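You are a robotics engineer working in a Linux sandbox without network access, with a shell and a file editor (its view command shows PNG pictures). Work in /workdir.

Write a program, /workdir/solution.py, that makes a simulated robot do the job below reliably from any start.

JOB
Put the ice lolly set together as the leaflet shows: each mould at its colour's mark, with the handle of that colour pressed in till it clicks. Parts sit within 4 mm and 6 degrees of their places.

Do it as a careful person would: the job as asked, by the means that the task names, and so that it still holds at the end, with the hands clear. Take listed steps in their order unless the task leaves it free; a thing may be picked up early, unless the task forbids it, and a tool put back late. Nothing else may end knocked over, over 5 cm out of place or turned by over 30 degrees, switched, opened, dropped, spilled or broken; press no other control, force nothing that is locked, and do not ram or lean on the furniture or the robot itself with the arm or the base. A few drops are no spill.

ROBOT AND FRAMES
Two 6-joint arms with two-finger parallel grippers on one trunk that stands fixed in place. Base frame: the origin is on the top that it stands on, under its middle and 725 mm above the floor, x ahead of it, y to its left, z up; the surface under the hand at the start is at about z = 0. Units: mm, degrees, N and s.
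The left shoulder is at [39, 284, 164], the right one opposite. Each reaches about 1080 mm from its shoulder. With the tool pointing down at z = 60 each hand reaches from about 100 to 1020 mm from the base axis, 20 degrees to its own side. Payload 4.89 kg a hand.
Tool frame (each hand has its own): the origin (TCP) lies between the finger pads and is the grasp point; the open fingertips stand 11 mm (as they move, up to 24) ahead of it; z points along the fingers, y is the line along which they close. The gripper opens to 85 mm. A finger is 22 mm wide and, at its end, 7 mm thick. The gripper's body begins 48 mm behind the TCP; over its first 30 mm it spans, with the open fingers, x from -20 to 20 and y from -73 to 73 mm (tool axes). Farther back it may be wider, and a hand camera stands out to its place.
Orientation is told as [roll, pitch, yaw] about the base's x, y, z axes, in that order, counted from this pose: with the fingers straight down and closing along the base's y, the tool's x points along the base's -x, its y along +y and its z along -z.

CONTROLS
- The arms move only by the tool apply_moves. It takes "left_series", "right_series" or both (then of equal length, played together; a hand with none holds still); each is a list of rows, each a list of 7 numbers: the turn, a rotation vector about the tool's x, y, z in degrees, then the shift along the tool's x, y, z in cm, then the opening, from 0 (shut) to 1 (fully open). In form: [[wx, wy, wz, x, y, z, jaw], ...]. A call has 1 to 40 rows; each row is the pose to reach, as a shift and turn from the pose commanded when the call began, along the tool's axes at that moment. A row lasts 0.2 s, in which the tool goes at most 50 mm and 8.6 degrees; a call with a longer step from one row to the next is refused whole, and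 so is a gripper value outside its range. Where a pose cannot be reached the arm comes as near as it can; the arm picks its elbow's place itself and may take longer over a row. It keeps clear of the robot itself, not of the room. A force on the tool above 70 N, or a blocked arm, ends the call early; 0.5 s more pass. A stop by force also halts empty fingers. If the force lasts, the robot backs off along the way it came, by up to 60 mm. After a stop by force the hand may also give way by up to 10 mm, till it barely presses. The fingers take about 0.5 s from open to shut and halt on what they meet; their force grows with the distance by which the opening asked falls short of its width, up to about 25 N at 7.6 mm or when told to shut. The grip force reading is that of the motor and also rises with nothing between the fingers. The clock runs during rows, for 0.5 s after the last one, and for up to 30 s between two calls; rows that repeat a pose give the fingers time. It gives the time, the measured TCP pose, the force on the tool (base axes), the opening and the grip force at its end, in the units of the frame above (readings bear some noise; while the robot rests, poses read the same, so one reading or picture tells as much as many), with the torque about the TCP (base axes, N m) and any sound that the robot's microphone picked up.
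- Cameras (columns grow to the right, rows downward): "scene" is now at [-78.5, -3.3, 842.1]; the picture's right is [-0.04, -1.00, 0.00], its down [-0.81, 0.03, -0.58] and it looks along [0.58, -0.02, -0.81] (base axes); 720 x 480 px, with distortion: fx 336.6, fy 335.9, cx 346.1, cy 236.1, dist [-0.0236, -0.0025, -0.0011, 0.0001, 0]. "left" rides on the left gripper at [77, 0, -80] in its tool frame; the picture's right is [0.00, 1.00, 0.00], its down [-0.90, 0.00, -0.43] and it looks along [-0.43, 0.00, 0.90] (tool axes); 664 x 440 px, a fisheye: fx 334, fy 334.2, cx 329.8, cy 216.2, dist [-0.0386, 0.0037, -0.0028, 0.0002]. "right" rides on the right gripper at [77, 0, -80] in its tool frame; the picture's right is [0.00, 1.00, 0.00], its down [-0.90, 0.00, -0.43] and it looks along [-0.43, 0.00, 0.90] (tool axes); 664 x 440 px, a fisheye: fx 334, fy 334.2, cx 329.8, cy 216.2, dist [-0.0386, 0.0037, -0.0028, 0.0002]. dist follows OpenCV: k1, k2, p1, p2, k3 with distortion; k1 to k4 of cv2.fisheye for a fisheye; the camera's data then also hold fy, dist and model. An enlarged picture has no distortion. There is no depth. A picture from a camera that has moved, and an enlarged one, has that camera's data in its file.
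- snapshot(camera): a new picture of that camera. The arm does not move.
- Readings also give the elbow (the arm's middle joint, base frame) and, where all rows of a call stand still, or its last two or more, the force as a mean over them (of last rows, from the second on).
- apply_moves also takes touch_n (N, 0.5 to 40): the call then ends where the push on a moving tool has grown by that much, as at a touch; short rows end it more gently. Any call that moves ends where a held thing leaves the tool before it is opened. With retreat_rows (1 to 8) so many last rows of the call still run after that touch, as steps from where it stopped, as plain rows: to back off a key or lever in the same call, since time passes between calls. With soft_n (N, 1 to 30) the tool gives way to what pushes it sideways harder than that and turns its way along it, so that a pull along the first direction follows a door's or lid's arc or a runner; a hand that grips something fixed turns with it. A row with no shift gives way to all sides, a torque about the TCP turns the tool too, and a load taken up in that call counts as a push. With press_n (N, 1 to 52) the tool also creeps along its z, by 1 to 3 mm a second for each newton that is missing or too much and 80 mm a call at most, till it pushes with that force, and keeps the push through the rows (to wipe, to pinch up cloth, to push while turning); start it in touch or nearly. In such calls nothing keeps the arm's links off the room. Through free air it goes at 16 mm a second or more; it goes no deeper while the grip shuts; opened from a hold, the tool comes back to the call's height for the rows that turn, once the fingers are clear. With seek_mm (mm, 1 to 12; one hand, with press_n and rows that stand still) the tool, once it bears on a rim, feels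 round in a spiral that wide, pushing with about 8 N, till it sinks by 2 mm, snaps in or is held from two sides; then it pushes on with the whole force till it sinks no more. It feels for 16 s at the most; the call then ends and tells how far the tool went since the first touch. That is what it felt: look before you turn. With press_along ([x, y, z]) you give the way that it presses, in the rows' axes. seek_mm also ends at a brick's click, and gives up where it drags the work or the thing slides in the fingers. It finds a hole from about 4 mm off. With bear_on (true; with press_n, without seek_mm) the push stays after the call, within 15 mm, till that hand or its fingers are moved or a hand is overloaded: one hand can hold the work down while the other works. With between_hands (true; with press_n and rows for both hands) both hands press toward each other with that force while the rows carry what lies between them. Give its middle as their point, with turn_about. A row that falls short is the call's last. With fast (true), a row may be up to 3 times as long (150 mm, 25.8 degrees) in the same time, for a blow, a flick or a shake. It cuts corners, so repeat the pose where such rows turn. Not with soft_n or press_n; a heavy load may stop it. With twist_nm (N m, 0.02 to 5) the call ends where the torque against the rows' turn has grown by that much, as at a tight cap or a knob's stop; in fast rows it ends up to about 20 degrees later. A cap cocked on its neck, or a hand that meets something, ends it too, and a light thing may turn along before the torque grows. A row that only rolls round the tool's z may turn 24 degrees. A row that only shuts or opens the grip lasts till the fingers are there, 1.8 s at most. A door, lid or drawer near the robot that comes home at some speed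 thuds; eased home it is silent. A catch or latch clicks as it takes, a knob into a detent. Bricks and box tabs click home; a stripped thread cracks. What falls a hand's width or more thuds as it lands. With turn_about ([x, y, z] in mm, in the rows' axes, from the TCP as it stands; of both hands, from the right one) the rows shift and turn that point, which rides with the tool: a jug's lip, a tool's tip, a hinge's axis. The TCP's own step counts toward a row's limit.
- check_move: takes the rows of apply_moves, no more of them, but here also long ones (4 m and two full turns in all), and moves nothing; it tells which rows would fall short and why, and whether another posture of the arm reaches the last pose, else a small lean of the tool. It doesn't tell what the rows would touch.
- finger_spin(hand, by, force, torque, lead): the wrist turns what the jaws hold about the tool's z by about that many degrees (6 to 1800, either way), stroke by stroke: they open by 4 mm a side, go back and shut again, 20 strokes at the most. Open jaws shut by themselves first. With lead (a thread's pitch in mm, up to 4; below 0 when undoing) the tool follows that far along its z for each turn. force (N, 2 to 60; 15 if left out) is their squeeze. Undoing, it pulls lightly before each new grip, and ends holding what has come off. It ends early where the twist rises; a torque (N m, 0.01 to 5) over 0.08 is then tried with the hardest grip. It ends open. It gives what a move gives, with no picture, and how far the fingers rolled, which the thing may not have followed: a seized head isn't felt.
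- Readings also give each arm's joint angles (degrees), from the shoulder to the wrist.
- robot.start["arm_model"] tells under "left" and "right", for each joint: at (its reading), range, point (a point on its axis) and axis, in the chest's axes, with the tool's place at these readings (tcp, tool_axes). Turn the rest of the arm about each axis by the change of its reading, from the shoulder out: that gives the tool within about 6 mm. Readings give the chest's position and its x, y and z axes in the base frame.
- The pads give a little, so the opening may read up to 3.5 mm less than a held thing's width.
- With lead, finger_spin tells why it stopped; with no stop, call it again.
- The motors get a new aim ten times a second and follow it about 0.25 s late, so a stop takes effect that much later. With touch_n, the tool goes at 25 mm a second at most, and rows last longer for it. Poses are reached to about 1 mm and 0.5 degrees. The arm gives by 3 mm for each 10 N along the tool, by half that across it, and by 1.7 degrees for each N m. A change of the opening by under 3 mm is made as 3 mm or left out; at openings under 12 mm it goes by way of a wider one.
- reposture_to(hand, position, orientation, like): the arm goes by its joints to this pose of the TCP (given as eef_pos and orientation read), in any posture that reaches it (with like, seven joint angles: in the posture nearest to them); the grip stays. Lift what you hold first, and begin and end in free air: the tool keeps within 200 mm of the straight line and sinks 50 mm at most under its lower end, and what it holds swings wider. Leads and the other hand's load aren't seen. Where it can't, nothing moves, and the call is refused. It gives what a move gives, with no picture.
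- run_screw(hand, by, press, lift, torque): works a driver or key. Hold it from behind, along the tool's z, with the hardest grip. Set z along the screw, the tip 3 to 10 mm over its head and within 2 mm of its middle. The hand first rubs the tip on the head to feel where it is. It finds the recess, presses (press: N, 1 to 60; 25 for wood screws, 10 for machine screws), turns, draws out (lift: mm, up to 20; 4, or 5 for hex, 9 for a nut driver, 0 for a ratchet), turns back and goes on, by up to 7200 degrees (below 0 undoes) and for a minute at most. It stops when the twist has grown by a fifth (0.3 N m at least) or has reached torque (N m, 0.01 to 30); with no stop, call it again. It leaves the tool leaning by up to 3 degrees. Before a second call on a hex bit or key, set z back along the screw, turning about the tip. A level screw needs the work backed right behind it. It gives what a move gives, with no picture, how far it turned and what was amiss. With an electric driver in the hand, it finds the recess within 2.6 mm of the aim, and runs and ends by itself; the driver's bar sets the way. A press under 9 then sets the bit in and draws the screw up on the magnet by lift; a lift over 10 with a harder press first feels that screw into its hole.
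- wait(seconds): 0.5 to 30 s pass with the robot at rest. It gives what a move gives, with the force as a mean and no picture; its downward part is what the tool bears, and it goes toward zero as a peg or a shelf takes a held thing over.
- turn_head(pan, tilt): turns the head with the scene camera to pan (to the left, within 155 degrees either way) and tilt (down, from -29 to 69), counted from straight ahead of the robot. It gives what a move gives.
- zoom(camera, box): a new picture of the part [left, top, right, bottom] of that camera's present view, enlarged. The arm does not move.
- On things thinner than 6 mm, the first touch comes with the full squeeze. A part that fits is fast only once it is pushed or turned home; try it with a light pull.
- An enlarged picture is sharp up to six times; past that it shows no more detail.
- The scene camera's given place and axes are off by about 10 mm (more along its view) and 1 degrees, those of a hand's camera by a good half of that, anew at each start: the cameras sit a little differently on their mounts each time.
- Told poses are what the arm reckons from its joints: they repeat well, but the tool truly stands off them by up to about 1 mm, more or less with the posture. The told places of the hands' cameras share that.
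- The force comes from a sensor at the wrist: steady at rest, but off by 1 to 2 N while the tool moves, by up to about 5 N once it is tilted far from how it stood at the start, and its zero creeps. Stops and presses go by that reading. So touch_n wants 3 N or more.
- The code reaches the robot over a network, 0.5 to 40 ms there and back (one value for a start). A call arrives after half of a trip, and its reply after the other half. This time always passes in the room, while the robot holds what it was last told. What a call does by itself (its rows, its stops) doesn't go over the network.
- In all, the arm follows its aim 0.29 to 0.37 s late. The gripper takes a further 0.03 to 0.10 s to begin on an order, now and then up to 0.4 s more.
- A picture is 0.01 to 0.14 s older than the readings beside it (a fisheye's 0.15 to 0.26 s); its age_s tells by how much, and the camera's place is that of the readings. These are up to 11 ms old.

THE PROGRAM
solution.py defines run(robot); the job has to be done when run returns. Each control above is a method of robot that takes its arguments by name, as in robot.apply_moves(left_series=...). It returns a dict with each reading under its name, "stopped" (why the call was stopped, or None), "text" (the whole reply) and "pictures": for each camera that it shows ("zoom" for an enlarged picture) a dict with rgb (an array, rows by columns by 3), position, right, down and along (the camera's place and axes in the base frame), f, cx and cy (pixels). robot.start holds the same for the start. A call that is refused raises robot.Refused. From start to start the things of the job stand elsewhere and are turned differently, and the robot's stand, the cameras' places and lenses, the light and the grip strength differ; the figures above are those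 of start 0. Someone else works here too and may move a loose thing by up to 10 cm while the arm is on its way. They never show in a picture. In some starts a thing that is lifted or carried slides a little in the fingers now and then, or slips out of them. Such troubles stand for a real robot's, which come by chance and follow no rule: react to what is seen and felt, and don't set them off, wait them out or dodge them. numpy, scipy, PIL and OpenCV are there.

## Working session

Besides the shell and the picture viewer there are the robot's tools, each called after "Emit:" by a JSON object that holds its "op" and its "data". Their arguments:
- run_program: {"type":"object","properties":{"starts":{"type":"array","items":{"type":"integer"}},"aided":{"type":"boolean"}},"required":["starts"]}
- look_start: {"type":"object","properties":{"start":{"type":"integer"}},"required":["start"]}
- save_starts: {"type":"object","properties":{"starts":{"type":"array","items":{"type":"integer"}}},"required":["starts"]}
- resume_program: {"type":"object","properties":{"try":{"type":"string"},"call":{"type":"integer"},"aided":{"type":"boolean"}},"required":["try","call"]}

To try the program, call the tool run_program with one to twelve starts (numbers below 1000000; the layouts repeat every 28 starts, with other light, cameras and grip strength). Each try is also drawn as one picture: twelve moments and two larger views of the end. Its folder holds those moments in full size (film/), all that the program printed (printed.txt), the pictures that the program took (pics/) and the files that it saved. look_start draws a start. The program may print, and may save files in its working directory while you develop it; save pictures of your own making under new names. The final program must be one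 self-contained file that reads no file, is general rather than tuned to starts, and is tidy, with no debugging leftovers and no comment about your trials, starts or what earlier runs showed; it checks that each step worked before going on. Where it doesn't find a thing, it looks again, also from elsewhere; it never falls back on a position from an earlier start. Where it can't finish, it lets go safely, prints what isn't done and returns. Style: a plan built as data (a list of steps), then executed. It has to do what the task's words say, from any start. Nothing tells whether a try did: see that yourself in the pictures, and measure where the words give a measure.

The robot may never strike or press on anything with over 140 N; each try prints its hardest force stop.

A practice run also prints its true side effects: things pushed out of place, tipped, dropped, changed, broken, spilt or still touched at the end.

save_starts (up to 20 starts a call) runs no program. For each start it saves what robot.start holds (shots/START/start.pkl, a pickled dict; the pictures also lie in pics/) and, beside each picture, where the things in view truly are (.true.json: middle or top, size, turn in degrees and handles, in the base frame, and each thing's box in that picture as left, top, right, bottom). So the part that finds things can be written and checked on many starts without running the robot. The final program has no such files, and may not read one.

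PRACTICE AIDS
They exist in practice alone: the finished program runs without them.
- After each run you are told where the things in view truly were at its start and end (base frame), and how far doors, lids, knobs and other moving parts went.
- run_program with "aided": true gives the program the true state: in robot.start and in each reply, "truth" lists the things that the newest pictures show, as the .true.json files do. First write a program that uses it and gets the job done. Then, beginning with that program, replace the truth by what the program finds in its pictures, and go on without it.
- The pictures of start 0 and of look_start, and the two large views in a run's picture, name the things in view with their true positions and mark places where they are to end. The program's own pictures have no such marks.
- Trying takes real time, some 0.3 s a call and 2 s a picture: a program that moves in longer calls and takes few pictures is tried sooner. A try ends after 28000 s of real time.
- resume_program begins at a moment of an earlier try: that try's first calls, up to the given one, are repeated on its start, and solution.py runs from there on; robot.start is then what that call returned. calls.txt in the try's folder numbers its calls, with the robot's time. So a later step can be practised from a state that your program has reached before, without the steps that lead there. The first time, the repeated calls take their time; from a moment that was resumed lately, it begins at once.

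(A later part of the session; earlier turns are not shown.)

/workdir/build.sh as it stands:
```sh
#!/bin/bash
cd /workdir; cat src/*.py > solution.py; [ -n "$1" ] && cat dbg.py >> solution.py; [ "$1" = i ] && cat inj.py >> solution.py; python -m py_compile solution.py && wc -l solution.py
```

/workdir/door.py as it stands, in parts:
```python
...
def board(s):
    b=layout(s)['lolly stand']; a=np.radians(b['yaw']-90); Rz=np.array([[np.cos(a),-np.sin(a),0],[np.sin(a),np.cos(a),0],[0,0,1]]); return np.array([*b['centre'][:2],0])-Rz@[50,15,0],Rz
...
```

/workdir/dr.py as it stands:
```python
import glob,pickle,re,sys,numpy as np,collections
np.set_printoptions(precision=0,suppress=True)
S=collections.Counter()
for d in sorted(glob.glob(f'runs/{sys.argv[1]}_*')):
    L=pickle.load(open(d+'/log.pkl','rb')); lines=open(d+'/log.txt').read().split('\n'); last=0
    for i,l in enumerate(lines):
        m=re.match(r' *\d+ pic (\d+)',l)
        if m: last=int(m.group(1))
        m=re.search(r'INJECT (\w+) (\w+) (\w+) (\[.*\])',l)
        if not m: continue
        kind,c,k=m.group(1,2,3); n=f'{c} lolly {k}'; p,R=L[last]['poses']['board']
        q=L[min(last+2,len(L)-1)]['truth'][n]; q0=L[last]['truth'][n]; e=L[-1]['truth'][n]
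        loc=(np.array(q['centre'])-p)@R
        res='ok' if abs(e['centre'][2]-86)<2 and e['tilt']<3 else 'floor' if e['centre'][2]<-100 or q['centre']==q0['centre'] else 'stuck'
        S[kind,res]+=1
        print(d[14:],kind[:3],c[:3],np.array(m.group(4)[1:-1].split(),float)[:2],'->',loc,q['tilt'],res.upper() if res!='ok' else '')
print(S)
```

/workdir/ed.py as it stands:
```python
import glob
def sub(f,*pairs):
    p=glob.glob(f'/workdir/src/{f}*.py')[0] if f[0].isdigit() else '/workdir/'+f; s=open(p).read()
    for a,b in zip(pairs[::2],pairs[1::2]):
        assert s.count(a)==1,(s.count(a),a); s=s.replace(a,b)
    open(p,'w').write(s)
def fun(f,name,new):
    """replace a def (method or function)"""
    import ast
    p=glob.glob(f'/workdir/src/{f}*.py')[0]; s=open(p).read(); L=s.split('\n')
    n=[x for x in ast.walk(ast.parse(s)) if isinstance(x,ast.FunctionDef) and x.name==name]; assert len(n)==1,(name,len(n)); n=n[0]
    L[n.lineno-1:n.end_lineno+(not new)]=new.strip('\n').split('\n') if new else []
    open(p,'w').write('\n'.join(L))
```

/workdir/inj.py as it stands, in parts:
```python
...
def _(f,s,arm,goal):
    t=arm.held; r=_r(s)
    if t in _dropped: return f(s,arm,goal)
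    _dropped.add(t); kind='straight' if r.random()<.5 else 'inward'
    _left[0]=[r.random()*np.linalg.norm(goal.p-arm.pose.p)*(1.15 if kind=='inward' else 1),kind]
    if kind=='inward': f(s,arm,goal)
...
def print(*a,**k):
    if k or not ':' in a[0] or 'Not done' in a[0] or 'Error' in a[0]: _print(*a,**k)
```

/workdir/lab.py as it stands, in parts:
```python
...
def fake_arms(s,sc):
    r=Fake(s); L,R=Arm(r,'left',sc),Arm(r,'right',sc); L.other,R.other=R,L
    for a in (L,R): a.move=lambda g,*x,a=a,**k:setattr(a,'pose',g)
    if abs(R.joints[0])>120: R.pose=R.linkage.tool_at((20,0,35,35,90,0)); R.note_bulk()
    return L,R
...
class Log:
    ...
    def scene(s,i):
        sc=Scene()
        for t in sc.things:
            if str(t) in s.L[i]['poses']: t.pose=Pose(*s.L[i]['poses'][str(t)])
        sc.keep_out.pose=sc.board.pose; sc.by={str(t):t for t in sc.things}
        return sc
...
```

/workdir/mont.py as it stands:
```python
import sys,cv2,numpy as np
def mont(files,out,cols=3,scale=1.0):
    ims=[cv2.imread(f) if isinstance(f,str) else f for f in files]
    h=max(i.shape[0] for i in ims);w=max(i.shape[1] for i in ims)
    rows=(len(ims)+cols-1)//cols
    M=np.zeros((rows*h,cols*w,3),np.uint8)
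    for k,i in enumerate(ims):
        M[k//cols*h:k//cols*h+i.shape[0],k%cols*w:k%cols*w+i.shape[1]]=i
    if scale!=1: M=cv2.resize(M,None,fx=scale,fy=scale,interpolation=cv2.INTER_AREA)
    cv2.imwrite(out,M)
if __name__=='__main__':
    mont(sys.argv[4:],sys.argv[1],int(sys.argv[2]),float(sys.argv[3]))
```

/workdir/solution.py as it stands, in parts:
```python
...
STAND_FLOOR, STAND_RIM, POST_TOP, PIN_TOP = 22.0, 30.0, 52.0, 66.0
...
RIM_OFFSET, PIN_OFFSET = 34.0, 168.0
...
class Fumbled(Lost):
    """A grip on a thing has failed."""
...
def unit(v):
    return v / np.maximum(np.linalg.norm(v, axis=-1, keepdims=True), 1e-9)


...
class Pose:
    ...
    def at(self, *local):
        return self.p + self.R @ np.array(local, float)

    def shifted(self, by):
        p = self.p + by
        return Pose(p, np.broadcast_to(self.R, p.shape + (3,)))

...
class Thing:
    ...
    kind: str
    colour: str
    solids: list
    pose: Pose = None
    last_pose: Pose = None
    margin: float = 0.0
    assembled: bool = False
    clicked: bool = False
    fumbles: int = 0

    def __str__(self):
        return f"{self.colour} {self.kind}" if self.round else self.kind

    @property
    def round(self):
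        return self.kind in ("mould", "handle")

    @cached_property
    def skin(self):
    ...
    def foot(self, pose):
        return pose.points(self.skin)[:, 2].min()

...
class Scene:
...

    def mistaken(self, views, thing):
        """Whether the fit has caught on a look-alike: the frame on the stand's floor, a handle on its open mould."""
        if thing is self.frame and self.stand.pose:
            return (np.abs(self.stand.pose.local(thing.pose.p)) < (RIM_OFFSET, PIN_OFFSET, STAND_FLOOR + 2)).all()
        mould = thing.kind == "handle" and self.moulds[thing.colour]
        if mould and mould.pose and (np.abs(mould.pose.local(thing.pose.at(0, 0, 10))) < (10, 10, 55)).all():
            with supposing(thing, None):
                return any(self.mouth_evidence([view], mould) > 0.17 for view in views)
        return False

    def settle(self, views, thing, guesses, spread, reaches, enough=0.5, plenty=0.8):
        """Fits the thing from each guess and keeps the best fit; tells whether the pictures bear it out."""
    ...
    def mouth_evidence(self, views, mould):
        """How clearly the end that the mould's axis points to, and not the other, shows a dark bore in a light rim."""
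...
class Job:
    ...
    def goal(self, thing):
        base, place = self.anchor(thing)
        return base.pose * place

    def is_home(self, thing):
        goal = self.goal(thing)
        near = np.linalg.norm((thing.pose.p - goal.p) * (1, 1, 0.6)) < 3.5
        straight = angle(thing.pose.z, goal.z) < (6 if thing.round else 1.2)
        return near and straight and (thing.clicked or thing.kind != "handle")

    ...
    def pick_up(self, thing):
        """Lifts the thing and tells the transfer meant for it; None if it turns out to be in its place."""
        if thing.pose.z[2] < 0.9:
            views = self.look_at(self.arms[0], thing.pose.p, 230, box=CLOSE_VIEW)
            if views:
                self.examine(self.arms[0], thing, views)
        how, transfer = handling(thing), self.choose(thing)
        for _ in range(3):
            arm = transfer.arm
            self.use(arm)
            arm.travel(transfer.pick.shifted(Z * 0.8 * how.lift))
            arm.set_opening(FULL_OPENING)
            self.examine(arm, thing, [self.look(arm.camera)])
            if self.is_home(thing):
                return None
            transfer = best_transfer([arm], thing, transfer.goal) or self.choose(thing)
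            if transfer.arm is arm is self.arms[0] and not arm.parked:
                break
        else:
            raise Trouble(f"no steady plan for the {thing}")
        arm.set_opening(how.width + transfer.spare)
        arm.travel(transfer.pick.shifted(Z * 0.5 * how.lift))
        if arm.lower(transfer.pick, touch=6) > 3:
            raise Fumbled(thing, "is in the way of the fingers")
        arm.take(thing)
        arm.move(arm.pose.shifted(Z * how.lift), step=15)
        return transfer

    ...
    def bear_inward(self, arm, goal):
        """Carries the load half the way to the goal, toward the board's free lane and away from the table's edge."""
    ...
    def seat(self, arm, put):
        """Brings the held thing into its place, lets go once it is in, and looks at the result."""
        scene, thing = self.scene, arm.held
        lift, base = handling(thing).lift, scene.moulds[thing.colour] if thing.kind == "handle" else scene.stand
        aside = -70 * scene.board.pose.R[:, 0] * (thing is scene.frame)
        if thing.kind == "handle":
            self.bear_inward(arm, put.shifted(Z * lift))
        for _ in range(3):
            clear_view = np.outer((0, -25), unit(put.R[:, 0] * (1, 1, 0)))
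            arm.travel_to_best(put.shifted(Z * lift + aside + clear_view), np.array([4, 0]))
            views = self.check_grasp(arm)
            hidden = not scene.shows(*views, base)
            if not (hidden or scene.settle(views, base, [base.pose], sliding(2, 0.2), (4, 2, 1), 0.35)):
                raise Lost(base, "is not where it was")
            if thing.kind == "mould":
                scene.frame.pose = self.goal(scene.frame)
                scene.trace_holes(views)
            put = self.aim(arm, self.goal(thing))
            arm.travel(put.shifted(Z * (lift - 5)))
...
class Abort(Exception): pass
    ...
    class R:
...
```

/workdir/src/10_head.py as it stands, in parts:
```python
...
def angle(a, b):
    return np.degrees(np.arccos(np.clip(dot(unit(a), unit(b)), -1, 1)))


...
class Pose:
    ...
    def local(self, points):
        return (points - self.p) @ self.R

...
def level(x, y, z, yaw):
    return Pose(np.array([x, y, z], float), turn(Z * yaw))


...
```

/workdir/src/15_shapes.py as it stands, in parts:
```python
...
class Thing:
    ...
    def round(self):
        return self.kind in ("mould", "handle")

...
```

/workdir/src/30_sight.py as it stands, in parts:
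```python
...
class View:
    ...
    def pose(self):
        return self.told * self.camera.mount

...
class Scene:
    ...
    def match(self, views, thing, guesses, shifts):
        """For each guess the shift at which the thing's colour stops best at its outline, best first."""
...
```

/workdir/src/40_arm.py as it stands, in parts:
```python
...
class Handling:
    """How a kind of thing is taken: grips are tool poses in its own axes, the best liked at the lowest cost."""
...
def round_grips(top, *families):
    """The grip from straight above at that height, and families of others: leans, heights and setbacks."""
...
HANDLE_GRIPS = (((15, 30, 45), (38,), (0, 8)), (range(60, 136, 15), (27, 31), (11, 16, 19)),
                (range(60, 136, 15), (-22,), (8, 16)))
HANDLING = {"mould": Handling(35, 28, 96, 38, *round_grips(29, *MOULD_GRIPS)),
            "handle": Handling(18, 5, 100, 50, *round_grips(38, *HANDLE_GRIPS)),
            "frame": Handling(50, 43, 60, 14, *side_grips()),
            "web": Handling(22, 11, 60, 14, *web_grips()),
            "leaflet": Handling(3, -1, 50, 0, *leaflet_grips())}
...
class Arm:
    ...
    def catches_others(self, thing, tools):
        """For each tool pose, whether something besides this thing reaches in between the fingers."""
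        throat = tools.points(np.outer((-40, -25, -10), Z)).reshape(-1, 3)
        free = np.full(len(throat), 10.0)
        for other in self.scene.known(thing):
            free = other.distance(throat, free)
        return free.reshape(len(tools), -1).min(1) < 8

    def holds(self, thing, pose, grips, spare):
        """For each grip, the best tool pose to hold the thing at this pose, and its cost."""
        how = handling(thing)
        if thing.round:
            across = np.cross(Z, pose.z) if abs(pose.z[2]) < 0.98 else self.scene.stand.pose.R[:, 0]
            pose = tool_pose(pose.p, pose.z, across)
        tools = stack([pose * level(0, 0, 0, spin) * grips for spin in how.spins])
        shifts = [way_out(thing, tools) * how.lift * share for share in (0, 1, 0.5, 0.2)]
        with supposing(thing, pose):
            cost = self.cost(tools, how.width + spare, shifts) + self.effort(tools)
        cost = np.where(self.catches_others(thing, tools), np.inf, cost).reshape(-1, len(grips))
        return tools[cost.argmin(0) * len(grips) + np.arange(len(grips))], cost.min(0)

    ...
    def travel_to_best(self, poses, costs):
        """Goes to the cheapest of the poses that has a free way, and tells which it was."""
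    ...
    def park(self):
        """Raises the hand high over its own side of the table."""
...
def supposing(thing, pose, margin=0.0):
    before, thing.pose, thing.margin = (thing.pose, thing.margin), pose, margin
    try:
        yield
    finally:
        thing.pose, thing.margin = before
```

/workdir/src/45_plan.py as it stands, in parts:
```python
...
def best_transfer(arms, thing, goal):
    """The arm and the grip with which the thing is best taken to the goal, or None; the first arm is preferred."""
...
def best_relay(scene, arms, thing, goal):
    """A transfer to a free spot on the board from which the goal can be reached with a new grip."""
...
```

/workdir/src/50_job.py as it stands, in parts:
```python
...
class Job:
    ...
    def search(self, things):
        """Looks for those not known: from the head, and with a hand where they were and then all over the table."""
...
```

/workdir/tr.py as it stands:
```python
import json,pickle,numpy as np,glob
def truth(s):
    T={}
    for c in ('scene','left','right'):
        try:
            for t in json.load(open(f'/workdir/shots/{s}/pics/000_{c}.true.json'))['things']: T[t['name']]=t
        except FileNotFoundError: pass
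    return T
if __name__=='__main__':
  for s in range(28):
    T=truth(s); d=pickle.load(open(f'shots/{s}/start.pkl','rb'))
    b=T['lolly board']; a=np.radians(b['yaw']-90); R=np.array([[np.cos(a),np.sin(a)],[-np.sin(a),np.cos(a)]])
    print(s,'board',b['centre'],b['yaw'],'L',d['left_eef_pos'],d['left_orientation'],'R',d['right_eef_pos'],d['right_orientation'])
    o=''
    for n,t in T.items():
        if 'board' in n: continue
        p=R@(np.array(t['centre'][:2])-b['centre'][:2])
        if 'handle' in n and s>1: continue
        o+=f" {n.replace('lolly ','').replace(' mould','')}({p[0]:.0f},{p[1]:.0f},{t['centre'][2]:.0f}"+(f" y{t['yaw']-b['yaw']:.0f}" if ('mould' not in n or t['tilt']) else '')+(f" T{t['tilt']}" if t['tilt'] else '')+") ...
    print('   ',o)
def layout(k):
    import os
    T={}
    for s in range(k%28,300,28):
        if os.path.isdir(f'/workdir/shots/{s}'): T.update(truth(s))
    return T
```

```bash
cd /workdir && grep -B7 "TROUBLE the green handle is in the way" runs/033_start10/log.txt | grep -vE " pic | False |lose" | sed 's/  */ /g' | cut -c1-165 | head -24; grep -E "choose green" runs/033_start10/log.txt | tail -4; grep -E "orange handle" runs/033_start11/log.txt | grep -E "True|choose" | cut -c1-140 | head -8
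```

```text
2319 l move [627.3 -70.2 146.4] d [ 0.8 0.2 -0.1] tilt 20 q [ 34 33 84 133 101 -26] F [-1.3 0.7 0.5] w 85.0 
2325 l move [628.1 -70. 146.3] d [0. 0. 0.] tilt 20 q [ 34 33 84 133 101 -26] F [-1.1 0.6 0.1] w 38.5 
2329 l move [643.9 -26.3 102.3] d [-1. -0.6 -0.2] tilt 69 q [ 13 66 33 38 47 -21] F [ 0.7 3. -0.5] w 38.5 
2332 l move [643.9 -26.3 52.3] d [-1.4 -0.1 43. ] tilt 69 q [ 13 66 33 39 47 -21] F [0.2 2.8 0.6] w 38.5 {'touch_n': 6} ['stopped in row 4 (left hand): the force on 
2332 !! TROUBLE the green handle is in the way of the fingers
--
2432 l move [665.6 -69.2 148.6] d [ 0.2 -0.2 -0.3] tilt 0 q [ 29 42 61 103 90 -31] F [-0.4 0.8 0.9] w 85.0 
2439 l move [665.8 -69.4 148.3] d [0.1 0.2 0.1] tilt 0 q [ 29 42 61 103 90 -31] F [-0.7 1.2 0.9] w 38.5 
2442 l move [643.5 -25.5 102.6] d [-0.1 -0.2 -0.2] tilt 68 q [ 14 68 29 36 49 -23] F [ 0.4 2.9 -0.2] w 38.5 
2444 l move [643.5 -25.5 52.6] d [-0.3 0.1 43.1] tilt 68 q [ 14 68 29 36 49 -23] F [-0.5 3.4 2.2] w 38.1 {'touch_n': 6} ['stopped in row 4 (left hand): the force on 
2444 !! TROUBLE the green handle is in the way of the fingers
--
2566 l move [665.5 -69.5 148. ] d [ 0.1 -0.2 0.5] tilt 0 q [ 29 42 61 103 90 -31] F [0.1 0.8 0.8] w 85.0 
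2571 l move [665.6 -69.7 148.5] d [-0.1 -0.1 0. ] tilt 0 q [ 29 42 61 103 90 -31] F [-0.4 0.8 1.1] w 38.1 
2574 l move [643.4 -25.7 102.1] d [ 0.5 0. -0.7] tilt 68 q [ 14 68 28 35 49 -24] F [ 0.2 2.8 -0.6] w 38.1 
2577 l move [643.4 -25.7 52.1] d [-0.3 -0.1 43.7] tilt 69 q [ 14 69 28 36 49 -24] F [-0.8 3.2 1.4] w 38.1 {'touch_n': 6} ['stopped in row 4 (left hand): the force on
2577 !! TROUBLE the green handle is in the way of the fingers
--
2695 l move [665.3 -69.4 148.1] d [-0.3 -0.2 -0.4] tilt 0 q [ 29 42 61 103 90 -31] F [-0.5 1. 0.8] w 85.0 
2702 l move [665. -69.6 147.7] d [0.1 0.1 0. ] tilt 0 q [ 29 42 61 103 90 -31] F [-0.4 1.2 1. ] w 37.4 
2705 l move [643.5 -25.6 102.7] d [0.3 0.4 0.2] tilt 68 q [ 14 67 31 37 48 -22] F [-0.3 2.3 -0.2] w 37.4 
2708 l move [643.5 -25.6 52.7] d [-0.3 1. 42.9] tilt 69 q [ 14 68 30 37 49 -23] F [0.5 2.8 0.2] w 37.4 {'touch_n': 6} ['stopped in row 5 (left hand): the force on th
2708 !! TROUBLE the green handle is in the way of the fingers
--
2537 == choose green handle left 68>25 cost 67 [430.  -91.2  34.5]
2671 == choose green handle left 68>25 cost 67 [430.  -91.2  34.5]
2779 == choose green handle left 68>25 cost 67 [430.  -91.2  34.5]
2886 == choose green handle left 68>25 cost 67 [430.  -91.2  34.5]
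 208 # find_part [0, 1, 2, 3, 4] True 0.87 orange handle: err [0.4 0.5 0. ] tilt 0.1/0
 210 # comes_to_rest [0, 1, 2, 3, 4] True 0.86 orange handle: err [0.4 0.5 0. ] tilt 0.0/0
1113 == choose orange handle left 0>0 cost 6 [ 552.  -111.6   86. ]
1120 # follow_part [64] True 1.00 orange handle: err [ 0.3  0.5 -0.1] tilt 0.4/0
1121 # comes_to_rest [64] True 0.98 orange handle: err [0.2 0.5 0. ] tilt 0.0/0
1205 # find_part [66, 65] True 0.92 orange handle: err [0.8 0.3 0.1] tilt 147.2/147
1219 # follow_part [68] True 0.91 orange handle: err [0.7 0.1 1.1] tilt 146.9/147
1341 # find_loose [72, 71] True 0.95 orange handle: err [0.9 0.3 0.1] tilt 147.6/147
```

```bash
cd /workdir && cat > t24.py <<'EOF'
from lab import *
import re
cases=[]
for d in sorted(glob.glob('runs/033_*')):
    g=Log(os.path.basename(d)); last=0; seen=set()
    for l in open(d+'/log.txt'):
        m=re.match(r' *\d+ pic (\d+)',l)
        if m: last=int(m.group(1))
        m=re.search(r'TROUBLE the (\w+ handle) (cannot be reached|is in the way)',l)
        if m and m.group(1) not in seen and m.group(1) in g.L[last]['poses']:
            seen.add(m.group(1)); cases.append((g,last,m.group(1),int(d.split('start')[1]),m.group(2)))
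base=HANDLE_GRIPS
fams={'now':base,'tip':base[:2]+((range(60,136,15),(-22,-34),(8,16)),),'tip+':base+(((120,135,150,165,180),(-36,),(10,16)),)}
for g,i,n,s,why in cases:
    sc=g.scene(i); t=sc.by[n]; goal=sc.moulds[t.colour].pose*level(0,0,28,0)
    try: A=fake_arms(s,sc)
    except Exception as e: print('no shot',s); continue
    for a in A: a.park()
    o=[]
    for k,f in fams.items():
        HANDLING['handle']=Handling(18,5,100,50,*round_grips(38,*f)); t0=time.time()
        x=best_transfer(A,t,goal) or best_relay(sc,A,t,goal)
        o.append(f'{k}: {x and round(x.cost)} {x and round(angle(x.pick.z,-Z))} {time.time()-t0:.0f}s')
    print(s,n,why,sc.board.pose.local(t.pose.p),round(angle(t.pose.z,Z)),o,flush=True)
EOF
timeout 550 python t24.py
```

```text
0 yellow handle cannot be reached [ 87.2 265.1  28.2] 83 ['now: None None 1s', 'tip: None None 1s', 'tip+: None None 1s']
0 green handle cannot be reached [69.  40.7 14.6] 11 ['now: None None 1s', 'tip: None None 1s', 'tip+: None None 1s']
10 green handle is in the way [150.1 109.3  31.9] 134 ['now: 61 69 2s', 'tip: 61 69 3s', 'tip+: 61 69 3s']
11 orange handle cannot be reached [-34.  208.7  52.1] 147 ['now: None None 1s', 'tip: 63 58 4s', 'tip+: 63 58 3s']
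12 yellow handle is in the way [ -7.6 182.8  28.2] 72 ['now: 27 42 0s', 'tip: 27 42 0s', 'tip+: 27 42 0s']
2 blue handle cannot be reached [ -9.6 269.3  30.4] 115 ['now: None None 1s', 'tip: None None 1s', 'tip+: None None 1s']
6 orange handle cannot be reached [ 61.8 267.1  32.2] 111 ['now: None None 1s', 'tip: None None 1s', 'tip+: None None 1s']
```

```bash
cd /workdir && cat > e1.py <<'EOF'
from ed import *
sub('40', "(range(60, 136, 15), (-22,), (8, 16)))", "(range(60, 136, 15), (-22, -34), (8, 16)))",
'''        cost = np.where(self.catches_others(thing, tools), np.inf, cost)''',
'''        for grip in thing.blocked_grips:
            cost += 50 * ((np.linalg.norm(tools.p - grip.p, axis=-1) < 20) & (np.abs(tools.R - grip.R).max((1, 2)) < 0.2))
        cost = np.where(self.catches_others(thing, tools), np.inf, cost)''')
sub('15', "    fumbles: int = 0\n", "    fumbles: int = 0\n    blocked_grips: tuple = ()\n")
sub('50', '''            raise Fumbled(thing, "is in the way of the fingers")''',
'''            thing.blocked_grips += (transfer.pick,)
            raise Fumbled(thing, "is in the way of the fingers")''',
'''        near = np.linalg.norm((thing.pose.p - goal.p) * (1, 1, 0.6)) < 3.5
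''','''        near = np.linalg.norm((thing.pose.p - goal.p) / ((7, 7, 6) if thing.round else (3.5, 3.5, 6))) < 1
''',
'''        aside = -70 * scene.board.pose.R[:, 0] * (thing is scene.frame)
        if thing.kind == "handle":
            self.bear_inward(arm, put.shifted(Z * lift))
        for _ in range(3):
            clear_view = np.outer((0, -25), unit(put.R[:, 0] * (1, 1, 0)))
            arm.travel_to_best(put.shifted(Z * lift + aside + clear_view), np.array([4, 0]))
''','''        outward = scene.board.pose.R[:, 0]
        aside = -70 * outward * (thing is scene.frame)
        clear_view = np.outer((0, -25), unit(put.R[:, 0] * (1, 1, 0)))
        if thing.kind == "handle":
            clear_view -= np.outer(np.maximum(clear_view @ outward + 10, 0), outward)
            self.bear_inward(arm, put.shifted(Z * lift))
        for _ in range(3):
            arm.travel_to_best(put.shifted(Z * lift + aside + clear_view), np.array([4, 0]))
''')
fun('30','mistaken','''
    def mistaken(self, views, thing):
        """Whether a fit has caught on a look-alike: the stand's floor, an open mould, or a patch too far down."""
        if thing is self.frame and self.stand.pose:
            return (np.abs(self.stand.pose.local(thing.pose.p)) < (RIM_OFFSET, PIN_OFFSET, STAND_FLOOR + 2)).all()
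        mould = thing.kind == "handle" and self.moulds[thing.colour]
        if mould and mould.pose and (np.abs(mould.pose.local(thing.pose.at(0, 0, 10))) < (10, 10, 55)).all():
            with supposing(thing, None):
                return any(self.mouth_evidence([view], mould) > 0.17 for view in views)
        return thing.round and thing.foot(thing.pose) < -18
''')
EOF
python e1.py && sed -i 's/^        for grip in thing.blocked_grips:$/&/' src/40_arm.py && python - <<'EOF'
from ed import *
sub('40','''            cost += 50 * ((np.linalg.norm(tools.p - grip.p, axis=-1) < 20) & (np.abs(tools.R - grip.R).max((1, 2)) < 0.2))
''','''            alike = np.abs(tools.R - grip.R).max((1, 2)) < 0.2
            cost += 50 * (alike & (np.linalg.norm(tools.p - grip.p, axis=-1) < 20))
''')
sub('inj.py',"kind='straight' if r.random()<.5 else 'inward'","kind='inward'","*(1.15 if kind=='inward' else 1)","*1.2","*10)+1)","*10)+2)")
EOF
./build.sh && python lint.py; awk 'length>120' solution.py; diff solution_032.py solution.py | grep -c '^[<>]'; ./build.sh i
```

```text
1790 solution.py
unused def run
42
1890 solution.py
```

Emit:
{"op": "run_program", "data": {"starts": [1,3,7,9,14,16,18,19,21,25], "aided": true}}

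```text
start 1: the program ran to its end; ended at 1237 s after 575 calls; force stops 0; side effects: none; picture: runs/034_start1/film.png
truly, at the start (base frame, mm): lolly frame middle [269.0, -71.0, 30.0], turned 135.0 degrees; red lolly mould middle [679.0, -313.0, 17.0], turned -136.0 degrees; orange lolly mould middle [590.0, -340.0, 36.0], turned 134.0 degrees; yellow lolly mould middle [477.0, -173.0, 48.0], turned 135.0 degrees; green lolly mould middle [424.0, -226.0, 48.0], turned 135.0 degrees; blue lolly mould middle [474.0, -276.0, 48.0], turned 135.0 degrees; purple lolly mould middle [527.0, -223.0, 48.0], turned 135.0 degrees; red lolly handle middle [187.0, 95.0, 64.0], turned 135.0 degrees; orange lolly handle middle [255.0, 255.0, 64.0], turned 135.0 degrees; yellow lolly handle middle [198.0, 198.0, 64.0], turned 135.0 degrees; green lolly handle middle [301.0, 209.0, 64.0], turned 135.0 degrees; blue lolly handle middle [141.0, 141.0, 64.0], turned 135.0 degrees; purple lolly handle middle [244.0, 152.0, 64.0], turned 135.0 degrees; lolly stand middle [414.0, 11.0, 39.0], turned 135.0 degrees; lolly leaflet middle [169.0, -243.0, 133.0], turned 134.0 degrees; lolly board middle [389.0, -35.0, 33.0], turned 135.0 degrees
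truly, at the end (base frame, mm): lolly frame middle [414.0, 11.0, 56.0], turned 135.0 degrees; red lolly mould middle [506.0, -80.0, 58.0], turned -29.0 degrees; orange lolly mould middle [469.0, -45.0, 58.0], turned 119.0 degrees; yellow lolly mould middle [433.0, -7.0, 58.0], turned 150.0 degrees; green lolly mould middle [396.0, 29.0, 58.0], turned 150.0 degrees; blue lolly mould middle [359.0, 66.0, 58.0], turned 150.0 degrees; purple lolly mould middle [323.0, 104.0, 58.0], turned 150.0 degrees; red lolly handle middle [506.0, -80.0, 86.0], turned -150.0 degrees; orange lolly handle middle [469.0, -45.0, 86.0], turned -154.0 degrees; yellow lolly handle middle [433.0, -7.0, 86.0], turned 48.0 degrees; green lolly handle middle [396.0, 29.0, 86.0], turned 134.0 degrees; blue lolly handle middle [359.0, 66.0, 86.0], turned -137.0 degrees; purple lolly handle middle [323.0, 104.0, 86.0], turned -139.0 degrees
The lolly set is put together.

start 3: the program ran to its end; ended at 1257 s after 601 calls; force stops 0; side effects: none; picture: runs/034_start3/film.png
truly, at the start (base frame, mm): lolly frame middle [390.0, 10.0, 30.0], turned 90.0 degrees; red lolly mould middle [415.0, -416.0, 36.0], turned -42.0 degrees; orange lolly mould middle [390.0, -350.0, 48.0], turned 90.0 degrees; yellow lolly mould middle [481.0, -169.0, 48.0], turned 1.0 degrees; green lolly mould middle [390.0, -210.0, 48.0], turned 90.0 degrees; blue lolly mould middle [390.0, -280.0, 48.0], turned 90.0 degrees; purple lolly mould middle [502.0, -305.0, 48.0], turned 126.0 degrees; red lolly handle middle [450.0, 185.0, 64.0], turned 90.0 degrees; orange lolly handle middle [610.0, 250.0, 64.0], turned 90.0 degrees; yellow lolly handle middle [530.0, 250.0, 64.0], turned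 90.0 degrees; green lolly handle middle [610.0, 185.0, 64.0], turned 90.0 degrees; blue lolly handle middle [450.0, 250.0, 64.0], turned 90.0 degrees; purple lolly handle middle [530.0, 185.0, 64.0], turned 90.0 degrees; lolly board middle [500.0, -50.0, 33.0], turned 90.0 degrees; lolly stand middle [550.0, -35.0, 39.0], turned 90.0 degrees
truly, at the end (base frame, mm): lolly frame middle [551.0, -37.0, 56.0], turned 90.0 degrees; red lolly mould middle [552.0, -166.0, 58.0], turned -42.0 degrees; orange lolly mould middle [551.0, -115.0, 58.0], turned 93.0 degrees; yellow lolly mould middle [551.0, -62.0, 58.0], turned -29.0 degrees; green lolly mould middle [550.0, -10.0, 58.0], turned 105.0 degrees; blue lolly mould middle [551.0, 41.0, 58.0], turned 121.0 degrees; purple lolly mould middle [550.0, 94.0, 58.0], turned 156.0 degrees; red lolly handle middle [552.0, -166.0, 86.0], turned -73.0 degrees; orange lolly handle middle [551.0, -115.0, 86.0], turned 128.0 degrees; yellow lolly handle middle [551.0, -62.0, 86.0], turned 130.0 degrees; green lolly handle middle [550.0, -10.0, 86.0], turned -80.0 degrees; blue lolly handle middle [551.0, 41.0, 86.0], turned 125.0 degrees; purple lolly handle middle [550.0, 94.0, 86.0], turned -166.0 degrees
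The lolly set is put together.

start 7: the program ran to its end; ended at 1013 s after 494 calls; force stops 0; side effects: none; picture: runs/034_start7/film.png
truly, at the start (base frame, mm): lolly frame middle [269.0, -71.0, 30.0], turned 135.0 degrees; red lolly mould middle [658.0, -289.0, 36.0], turned -155.0 degrees; orange lolly mould middle [563.0, -403.0, 36.0], turned 117.0 degrees; yellow lolly mould middle [477.0, -173.0, 48.0], turned 135.0 degrees; green lolly mould middle [424.0, -226.0, 48.0], turned 135.0 degrees; blue lolly mould middle [512.0, -260.0, 48.0], turned -118.0 degrees; purple lolly mould middle [554.0, -188.0, 48.0], turned -165.0 degrees; red lolly handle middle [187.0, 95.0, 64.0], turned 135.0 degrees; orange lolly handle middle [255.0, 255.0, 64.0], turned 135.0 degrees; yellow lolly handle middle [198.0, 198.0, 64.0], turned 135.0 degrees; green lolly handle middle [301.0, 209.0, 64.0], turned 135.0 degrees; blue lolly handle middle [141.0, 141.0, 64.0], turned 135.0 degrees; purple lolly handle middle [244.0, 152.0, 64.0], turned 135.0 degrees; lolly stand middle [414.0, 11.0, 39.0], turned 135.0 degrees; lolly leaflet middle [258.0, -345.0, 133.0], turned 126.0 degrees; lolly board middle [389.0, -35.0, 33.0], turned 135.0 degrees
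truly, at the end (base frame, mm): lolly frame middle [413.0, 11.0, 56.0], turned 135.0 degrees; red lolly mould middle [504.0, -81.0, 58.0], turned -155.0 degrees; orange lolly mould middle [467.0, -44.0, 58.0], turned 118.0 degrees; yellow lolly mould middle [431.0, -7.0, 58.0], turned 150.0 degrees; green lolly mould middle [396.0, 29.0, 58.0], turned 150.0 degrees; blue lolly mould middle [358.0, 68.0, 58.0], turned -104.0 degrees; purple lolly mould middle [321.0, 103.0, 58.0], turned -150.0 degrees; red lolly handle middle [504.0, -81.0, 86.0], turned 150.0 degrees; orange lolly handle middle [467.0, -44.0, 86.0], turned -79.0 degrees; yellow lolly handle middle [431.0, -7.0, 86.0], turned -10.0 degrees; green lolly handle middle [396.0, 29.0, 86.0], turned 112.0 degrees; blue lolly handle middle [358.0, 68.0, 86.0], turned 162.0 degrees; purple lolly handle middle [321.0, 103.0, 86.0], turned -19.0 degrees
The lolly set is put together.

start 9: the program ran to its end; ended at 1349 s after 610 calls; force stops 0; side effects: lolly handle blue on the floor; picture: runs/034_start9/film.png
truly, at the start (base frame, mm): lolly frame middle [390.0, -40.0, 30.0], turned 90.0 degrees; red lolly mould middle [526.0, -486.0, 18.0], turned 5.0 degrees; orange lolly mould middle [390.0, -400.0, 48.0], turned 90.0 degrees; yellow lolly mould middle [479.0, -219.0, 48.0], turned -18.0 degrees; green lolly mould middle [390.0, -260.0, 48.0], turned 90.0 degrees; blue lolly mould middle [390.0, -330.0, 48.0], turned 90.0 degrees; purple lolly mould middle [510.0, -315.0, 48.0], turned -107.0 degrees; red lolly handle middle [450.0, 135.0, 64.0], turned 90.0 degrees; orange lolly handle middle [610.0, 200.0, 64.0], turned 90.0 degrees; yellow lolly handle middle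 [530.0, 200.0, 64.0], turned 90.0 degrees; green lolly handle middle [610.0, 135.0, 64.0], turned 90.0 degrees; blue lolly handle middle [450.0, 200.0, 64.0], turned 90.0 degrees; purple lolly handle middle [530.0, 135.0, 64.0], turned 90.0 degrees; lolly board middle [500.0, -100.0, 33.0], turned 90.0 degrees; lolly stand middle [550.0, -85.0, 39.0], turned 90.0 degrees; lolly leaflet middle [168.0, -36.0, 133.0], turned 86.0 degrees
truly, at the end (base frame, mm): lolly frame middle [550.0, -86.0, 56.0], turned 90.0 degrees; red lolly mould middle [549.0, -216.0, 58.0], turned -140.0 degrees; orange lolly mould middle [550.0, -163.0, 58.0], turned 120.0 degrees; yellow lolly mould middle [549.0, -111.0, 58.0], turned -1.0 degrees; green lolly mould middle [549.0, -60.0, 58.0], turned 119.0 degrees; blue lolly mould middle [550.0, -7.0, 58.0], turned 135.0 degrees; purple lolly mould middle [550.0, 45.0, 58.0], turned -76.0 degrees; red lolly handle middle [549.0, -216.0, 86.0], turned -11.0 degrees; orange lolly handle middle [550.0, -163.0, 86.0], turned 121.0 degrees; yellow lolly handle middle [549.0, -111.0, 86.0], turned 61.0 degrees; green lolly handle middle [549.0, -60.0, 86.0], turned -140.0 degrees; blue lolly handle middle [445.0, 82.0, -686.0], turned 94.0 degrees; purple lolly handle middle [550.0, 45.0, 86.0], turned -131.0 degrees
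Not done: blue handle clicked in; look the set over

start 14: the program ran to its end; ended at 1387 s after 634 calls; force stops 0; side effects: none; picture: runs/034_start14/film.png
truly, at the start (base frame, mm): lolly frame middle [390.0, 10.0, 30.0], turned 90.0 degrees; red lolly mould middle [443.0, -441.0, 17.0], turned 0.0 degrees; orange lolly mould middle [390.0, -350.0, 48.0], turned 90.0 degrees; yellow lolly mould middle [465.0, -210.0, 48.0], turned 90.0 degrees; green lolly mould middle [390.0, -210.0, 48.0], turned 90.0 degrees; blue lolly mould middle [390.0, -280.0, 48.0], turned 90.0 degrees; purple lolly mould middle [465.0, -280.0, 48.0], turned 90.0 degrees; red lolly handle middle [450.0, 185.0, 64.0], turned 90.0 degrees; orange lolly handle middle [610.0, 250.0, 64.0], turned 90.0 degrees; yellow lolly handle middle [530.0, 250.0, 64.0], turned 90.0 degrees; green lolly handle middle [610.0, 185.0, 64.0], turned 90.0 degrees; blue lolly handle middle [450.0, 250.0, 64.0], turned 90.0 degrees; purple lolly handle middle [530.0, 185.0, 64.0], turned 90.0 degrees; lolly stand middle [550.0, -35.0, 39.0], turned 90.0 degrees; lolly board middle [500.0, -50.0, 33.0], turned 90.0 degrees; lolly leaflet middle [168.0, -92.0, 133.0], turned 90.0 degrees
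truly, at the end (base frame, mm): lolly frame middle [550.0, -34.0, 56.0], turned 90.0 degrees; red lolly mould middle [550.0, -165.0, 58.0], turned -149.0 degrees; orange lolly mould middle [549.0, -112.0, 58.0], turned 123.0 degrees; yellow lolly mould middle [550.0, -59.0, 58.0], turned 89.0 degrees; green lolly mould middle [551.0, -8.0, 58.0], turned 105.0 degrees; blue lolly mould middle [549.0, 45.0, 58.0], turned 106.0 degrees; purple lolly mould middle [549.0, 96.0, 58.0], turned 105.0 degrees; red lolly handle middle [550.0, -165.0, 86.0], turned -98.0 degrees; orange lolly handle middle [549.0, -112.0, 86.0], turned 1.0 degrees; yellow lolly handle middle [550.0, -59.0, 86.0], turned -176.0 degrees; green lolly handle middle [551.0, -8.0, 86.0], turned -135.0 degrees; blue lolly handle middle [549.0, 45.0, 86.0], turned 60.0 degrees; purple lolly handle middle [549.0, 96.0, 86.0], turned 56.0 degrees
The lolly set is put together.

start 16: the program ran to its end; ended at 1258 s after 585 calls; force stops 0; side effects: none; picture: runs/034_start16/film.png
truly, at the start (base frame, mm): lolly frame middle [390.0, -40.0, 30.0], turned 90.0 degrees; red lolly mould middle [427.0, -462.0, 36.0], turned -2.0 degrees; orange lolly mould middle [390.0, -400.0, 48.0], turned 90.0 degrees; yellow lolly mould middle [465.0, -260.0, 48.0], turned 90.0 degrees; green lolly mould middle [390.0, -260.0, 48.0], turned 90.0 degrees; blue lolly mould middle [390.0, -330.0, 48.0], turned 90.0 degrees; purple lolly mould middle [465.0, -330.0, 48.0], turned 90.0 degrees; red lolly handle middle [450.0, 135.0, 64.0], turned 90.0 degrees; orange lolly handle middle [610.0, 200.0, 64.0], turned 90.0 degrees; yellow lolly handle middle [530.0, 200.0, 64.0], turned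 90.0 degrees; green lolly handle middle [610.0, 135.0, 64.0], turned 90.0 degrees; blue lolly handle middle [450.0, 200.0, 64.0], turned 90.0 degrees; purple lolly handle middle [530.0, 135.0, 64.0], turned 90.0 degrees; lolly stand middle [550.0, -85.0, 39.0], turned 90.0 degrees; lolly board middle [500.0, -100.0, 33.0], turned 90.0 degrees
truly, at the end (base frame, mm): lolly frame middle [551.0, -85.0, 56.0], turned 90.0 degrees; red lolly mould middle [551.0, -215.0, 58.0], turned 74.0 degrees; orange lolly mould middle [551.0, -163.0, 58.0], turned 105.0 degrees; yellow lolly mould middle [550.0, -111.0, 58.0], turned 90.0 degrees; green lolly mould middle [551.0, -59.0, 58.0], turned 105.0 degrees; blue lolly mould middle [551.0, -7.0, 58.0], turned 90.0 degrees; purple lolly mould middle [550.0, 46.0, 58.0], turned 150.0 degrees; red lolly handle middle [551.0, -215.0, 86.0], turned 120.0 degrees; orange lolly handle middle [551.0, -163.0, 86.0], turned -100.0 degrees; yellow lolly handle middle [550.0, -111.0, 86.0], turned 177.0 degrees; green lolly handle middle [551.0, -59.0, 86.0], turned 134.0 degrees; blue lolly handle middle [551.0, -7.0, 86.0], turned 134.0 degrees; purple lolly handle middle [550.0, 46.0, 86.0], turned -10.0 degrees
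The lolly set is put together.

start 18: the program ran to its end; ended at 1144 s after 550 calls; force stops 0; side effects: none; picture: runs/034_start18/film.png
truly, at the start (base frame, mm): lolly frame middle [269.0, -71.0, 30.0], turned 135.0 degrees; red lolly mould middle [663.0, -303.0, 36.0], turned -136.0 degrees; orange lolly mould middle [588.0, -345.0, 36.0], turned 161.0 degrees; yellow lolly mould middle [477.0, -173.0, 48.0], turned 135.0 degrees; green lolly mould middle [424.0, -226.0, 48.0], turned 135.0 degrees; blue lolly mould middle [490.0, -239.0, 48.0], turned -26.0 degrees; purple lolly mould middle [551.0, -190.0, 48.0], turned -140.0 degrees; red lolly handle middle [187.0, 95.0, 64.0], turned 135.0 degrees; orange lolly handle middle [255.0, 255.0, 64.0], turned 135.0 degrees; yellow lolly handle middle [198.0, 198.0, 64.0], turned 135.0 degrees; green lolly handle middle [301.0, 209.0, 64.0], turned 135.0 degrees; blue lolly handle middle [141.0, 141.0, 64.0], turned 135.0 degrees; purple lolly handle middle [244.0, 152.0, 64.0], turned 135.0 degrees; lolly leaflet middle [241.0, -267.0, 133.0], turned 137.0 degrees; lolly stand middle [414.0, 11.0, 39.0], turned 135.0 degrees; lolly board middle [389.0, -35.0, 33.0], turned 135.0 degrees
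truly, at the end (base frame, mm): lolly frame middle [414.0, 11.0, 56.0], turned 135.0 degrees; red lolly mould middle [507.0, -81.0, 58.0], turned -136.0 degrees; orange lolly mould middle [470.0, -44.0, 58.0], turned 176.0 degrees; yellow lolly mould middle [432.0, -7.0, 58.0], turned 151.0 degrees; green lolly mould middle [396.0, 30.0, 58.0], turned 150.0 degrees; blue lolly mould middle [359.0, 67.0, 58.0], turned -9.0 degrees; purple lolly mould middle [322.0, 103.0, 58.0], turned -124.0 degrees; red lolly handle middle [507.0, -81.0, 86.0], turned 33.0 degrees; orange lolly handle middle [470.0, -44.0, 86.0], turned -171.0 degrees; yellow lolly handle middle [172.0, 130.0, 34.0], turned 125.0 degrees; green lolly handle middle [396.0, 30.0, 86.0], turned 123.0 degrees; blue lolly handle middle [359.0, 67.0, 86.0], turned 124.0 degrees; purple lolly handle middle [322.0, 103.0, 86.0], turned -59.0 degrees
Not done: yellow handle clicked in; look the set over

start 19: the program ran to its end; ended at 1135 s after 555 calls; force stops 0; side effects: none; picture: runs/034_start19/film.png
truly, at the start (base frame, mm): lolly frame middle [269.0, -71.0, 30.0], turned 135.0 degrees; red lolly mould middle [624.0, -337.0, 36.0], turned 27.0 degrees; orange lolly mould middle [573.0, -389.0, 36.0], turned 16.0 degrees; yellow lolly mould middle [442.0, -153.0, 48.0], turned -39.0 degrees; green lolly mould middle [424.0, -226.0, 48.0], turned 135.0 degrees; blue lolly mould middle [474.0, -276.0, 48.0], turned 135.0 degrees; purple lolly mould middle [527.0, -223.0, 48.0], turned 135.0 degrees; red lolly handle middle [187.0, 95.0, 64.0], turned 135.0 degrees; orange lolly handle middle [255.0, 255.0, 64.0], turned 135.0 degrees; yellow lolly handle middle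 [198.0, 198.0, 64.0], turned 135.0 degrees; green lolly handle middle [301.0, 209.0, 64.0], turned 135.0 degrees; blue lolly handle middle [141.0, 141.0, 64.0], turned 135.0 degrees; purple lolly handle middle [244.0, 152.0, 64.0], turned 135.0 degrees; lolly leaflet middle [178.0, -268.0, 133.0], turned 127.0 degrees; lolly stand middle [414.0, 11.0, 39.0], turned 135.0 degrees; lolly board middle [389.0, -35.0, 33.0], turned 135.0 degrees
truly, at the end (base frame, mm): lolly frame middle [414.0, 11.0, 56.0], turned 135.0 degrees; red lolly mould middle [505.0, -81.0, 58.0], turned 42.0 degrees; orange lolly mould middle [469.0, -45.0, 58.0], turned 31.0 degrees; yellow lolly mould middle [431.0, -7.0, 58.0], turned -28.0 degrees; green lolly mould middle [396.0, 29.0, 58.0], turned 150.0 degrees; blue lolly mould middle [360.0, 66.0, 58.0], turned 150.0 degrees; purple lolly mould middle [321.0, 102.0, 58.0], turned 150.0 degrees; red lolly handle middle [505.0, -81.0, 86.0], turned 41.0 degrees; orange lolly handle middle [469.0, -45.0, 86.0], turned -81.0 degrees; yellow lolly handle middle [431.0, -7.0, 86.0], turned -36.0 degrees; green lolly handle middle [396.0, 29.0, 86.0], turned 9.0 degrees; blue lolly handle middle [359.0, 66.0, 86.0], turned -64.0 degrees; purple lolly handle middle [321.0, 102.0, 86.0], turned -134.0 degrees
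The lolly set is put together.

start 21: the program ran to its end; ended at 1094 s after 519 calls; force stops 0; side effects: none; picture: runs/034_start21/film.png
truly, at the start (base frame, mm): lolly frame middle [339.0, -141.0, 30.0], turned 135.0 degrees; red lolly mould middle [733.0, -379.0, 36.0], turned -51.0 degrees; orange lolly mould middle [673.0, -412.0, 36.0], turned 119.0 degrees; yellow lolly mould middle [548.0, -244.0, 48.0], turned 135.0 degrees; green lolly mould middle [495.0, -297.0, 48.0], turned 135.0 degrees; blue lolly mould middle [544.0, -346.0, 48.0], turned 135.0 degrees; purple lolly mould middle [634.0, -260.0, 48.0], turned 10.0 degrees; red lolly handle middle [258.0, 25.0, 64.0], turned 135.0 degrees; orange lolly handle middle [325.0, 184.0, 64.0], turned 135.0 degrees; yellow lolly handle middle [269.0, 127.0, 64.0], turned 135.0 degrees; green lolly handle middle [371.0, 138.0, 64.0], turned 135.0 degrees; blue lolly handle middle [212.0, 71.0, 64.0], turned 135.0 degrees; purple lolly handle middle [315.0, 81.0, 64.0], turned 135.0 degrees; lolly leaflet middle [189.0, -251.0, 133.0], turned 128.0 degrees; lolly stand middle [484.0, -60.0, 39.0], turned 135.0 degrees; lolly board middle [460.0, -106.0, 33.0], turned 135.0 degrees
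truly, at the end (base frame, mm): lolly frame middle [485.0, -60.0, 56.0], turned 135.0 degrees; red lolly mould middle [577.0, -152.0, 58.0], turned -52.0 degrees; orange lolly mould middle [541.0, -116.0, 58.0], turned 104.0 degrees; yellow lolly mould middle [503.0, -78.0, 58.0], turned 150.0 degrees; green lolly mould middle [467.0, -42.0, 58.0], turned 150.0 degrees; blue lolly mould middle [431.0, -4.0, 58.0], turned 149.0 degrees; purple lolly mould middle [394.0, 32.0, 58.0], turned 40.0 degrees; red lolly handle middle [577.0, -152.0, 86.0], turned 9.0 degrees; orange lolly handle middle [541.0, -116.0, 86.0], turned 55.0 degrees; yellow lolly handle middle [503.0, -78.0, 86.0], turned 63.0 degrees; green lolly handle middle [467.0, -42.0, 86.0], turned 180.0 degrees; blue lolly handle middle [431.0, -4.0, 86.0], turned -56.0 degrees; purple lolly handle middle [394.0, 32.0, 86.0], turned 90.0 degrees
The lolly set is put together.

start 25: the program ran to its end; ended at 1738 s after 676 calls; force stops 0; side effects: lolly handle orange on the floor; lolly handle purple on the floor; picture: runs/034_start25/film.png
truly, at the start (base frame, mm): lolly frame middle [390.0, -90.0, 30.0], turned 90.0 degrees; red lolly mould middle [512.0, -489.0, 48.0], turned 86.0 degrees; orange lolly mould middle [424.0, -525.0, 36.0], turned -32.0 degrees; yellow lolly mould middle [465.0, -310.0, 48.0], turned 90.0 degrees; green lolly mould middle [390.0, -310.0, 48.0], turned 90.0 degrees; blue lolly mould middle [390.0, -380.0, 48.0], turned 90.0 degrees; purple lolly mould middle [465.0, -380.0, 48.0], turned 90.0 degrees; red lolly handle middle [450.0, 85.0, 64.0], turned 90.0 degrees; orange lolly handle middle [610.0, 150.0, 64.0], turned 90.0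 degrees; yellow lolly handle middle [530.0, 150.0, 64.0], turned 90.0 degrees; green lolly handle middle [610.0, 85.0, 64.0], turned 90.0 degrees; blue lolly handle middle [450.0, 150.0, 64.0], turned 90.0 degrees; purple lolly handle middle [530.0, 85.0, 64.0], turned 90.0 degrees; lolly leaflet middle [192.0, -66.0, 133.0], turned 87.0 degrees; lolly stand middle [550.0, -135.0, 39.0], turned 90.0 degrees; lolly board middle [500.0, -150.0, 33.0], turned 90.0 degrees
truly, at the end (base frame, mm): lolly frame middle [550.0, -135.0, 56.0], turned 90.0 degrees; red lolly mould middle [551.0, -265.0, 58.0], turned 116.0 degrees; orange lolly mould middle [550.0, -213.0, 58.0], turned 12.0 degrees; yellow lolly mould middle [551.0, -160.0, 58.0], turned 105.0 degrees; green lolly mould middle [550.0, -109.0, 58.0], turned 96.0 degrees; blue lolly mould middle [551.0, -57.0, 58.0], turned 135.0 degrees; purple lolly mould middle [550.0, -5.0, 58.0], turned 119.0 degrees; red lolly handle middle [551.0, -265.0, 86.0], turned 75.0 degrees; orange lolly handle middle [1307.0, 267.0, -709.0], turned -36.0 degrees; yellow lolly handle middle [551.0, -160.0, 86.0], turned 177.0 degrees; green lolly handle middle [550.0, -109.0, 86.0], turned 62.0 degrees; blue lolly handle middle [551.0, -57.0, 86.0], turned 106.0 degrees; purple lolly handle middle [798.0, 756.0, -703.0], turned 12.0 degrees
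Not done: orange handle clicked in; purple handle clicked in; look the set over
```

```bash
cd /workdir && cp -r src src_034 && python dr.py 034 | grep -E "FLOOR|STUCK|Counter"; for d in runs/034_*; do echo "== $d: $(grep -E '!! TROUBLE|in recover|Error' $d/log.txt | grep -v purpose | sed 's/.*!! //; s/TROUBLE //; s/the //g' | uniq -c | sed 's/  */ /g' | tr '\n' ';' | cut -c1-330)"; done; grep -c seek_mm runs/034_*/log.txt | tr '\n' ' '
```

```text
18 inw yel [ 21. 280.] -> [-32. 266.  72.] 87 STUCK
25 inw ora [ 48. 226.] -> [ 807.  416. -709.] 73 FLOOR
25 inw pur [ 38. 166.] -> [ 300.  877. -692.] 67 FLOOR
9 inw blu [-50. 225.] -> [-73.  56.  32.] 90 FLOOR
Counter({('inward', 'ok'): 52, ('inward', 'floor'): 3, ('inward', 'stuck'): 1})
== runs/034_start1: 
== runs/034_start14:  1 red mould slipped out of fingers; 1 orange handle is not where it was; 1 orange handle cannot be reached by either hand;
== runs/034_start16: 
== runs/034_start18:  1 yellow handle slipped out of fingers; 1 blue handle slipped out of fingers; 6 yellow handle cannot be reached by either hand;
== runs/034_start19:  1 left arm did not arrive (stopped in row 1 (left hand): arm was blocked (forearm on something outside); commanded pose is now measured one);
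== runs/034_start21: 
== runs/034_start25:  1 green mould slipped out of fingers; 1 in recover not found: orange handle; 1 not found: orange handle; 1 in recover not found: purple handle; 1 not found: purple handle; 1 not found: orange handle; 1 not found: purple handle; 1 not found: orange handle; 1 not found: purple handle;
== runs/034_start3:  1 red handle does not sit in its place;
== runs/034_start7: 
== runs/034_start9:  1 frame slipped out of fingers; 1 frame does not sit in its place; 1 blue handle is not where it was; 1 blue handle cannot be reached by either hand; 5 blue handle is not where it was;
runs/034_start1/log.txt:0 runs/034_start14/log.txt:1 runs/034_start16/log.txt:0 runs/034_start18/log.txt:0 runs/034_start19/log.txt:1 runs/034_start21/log.txt:0 runs/034_start25/log.txt:1 runs/034_start3/log.txt:0 runs/034_start7/log.txt:0 runs/034_start9/log.txt:0 
```

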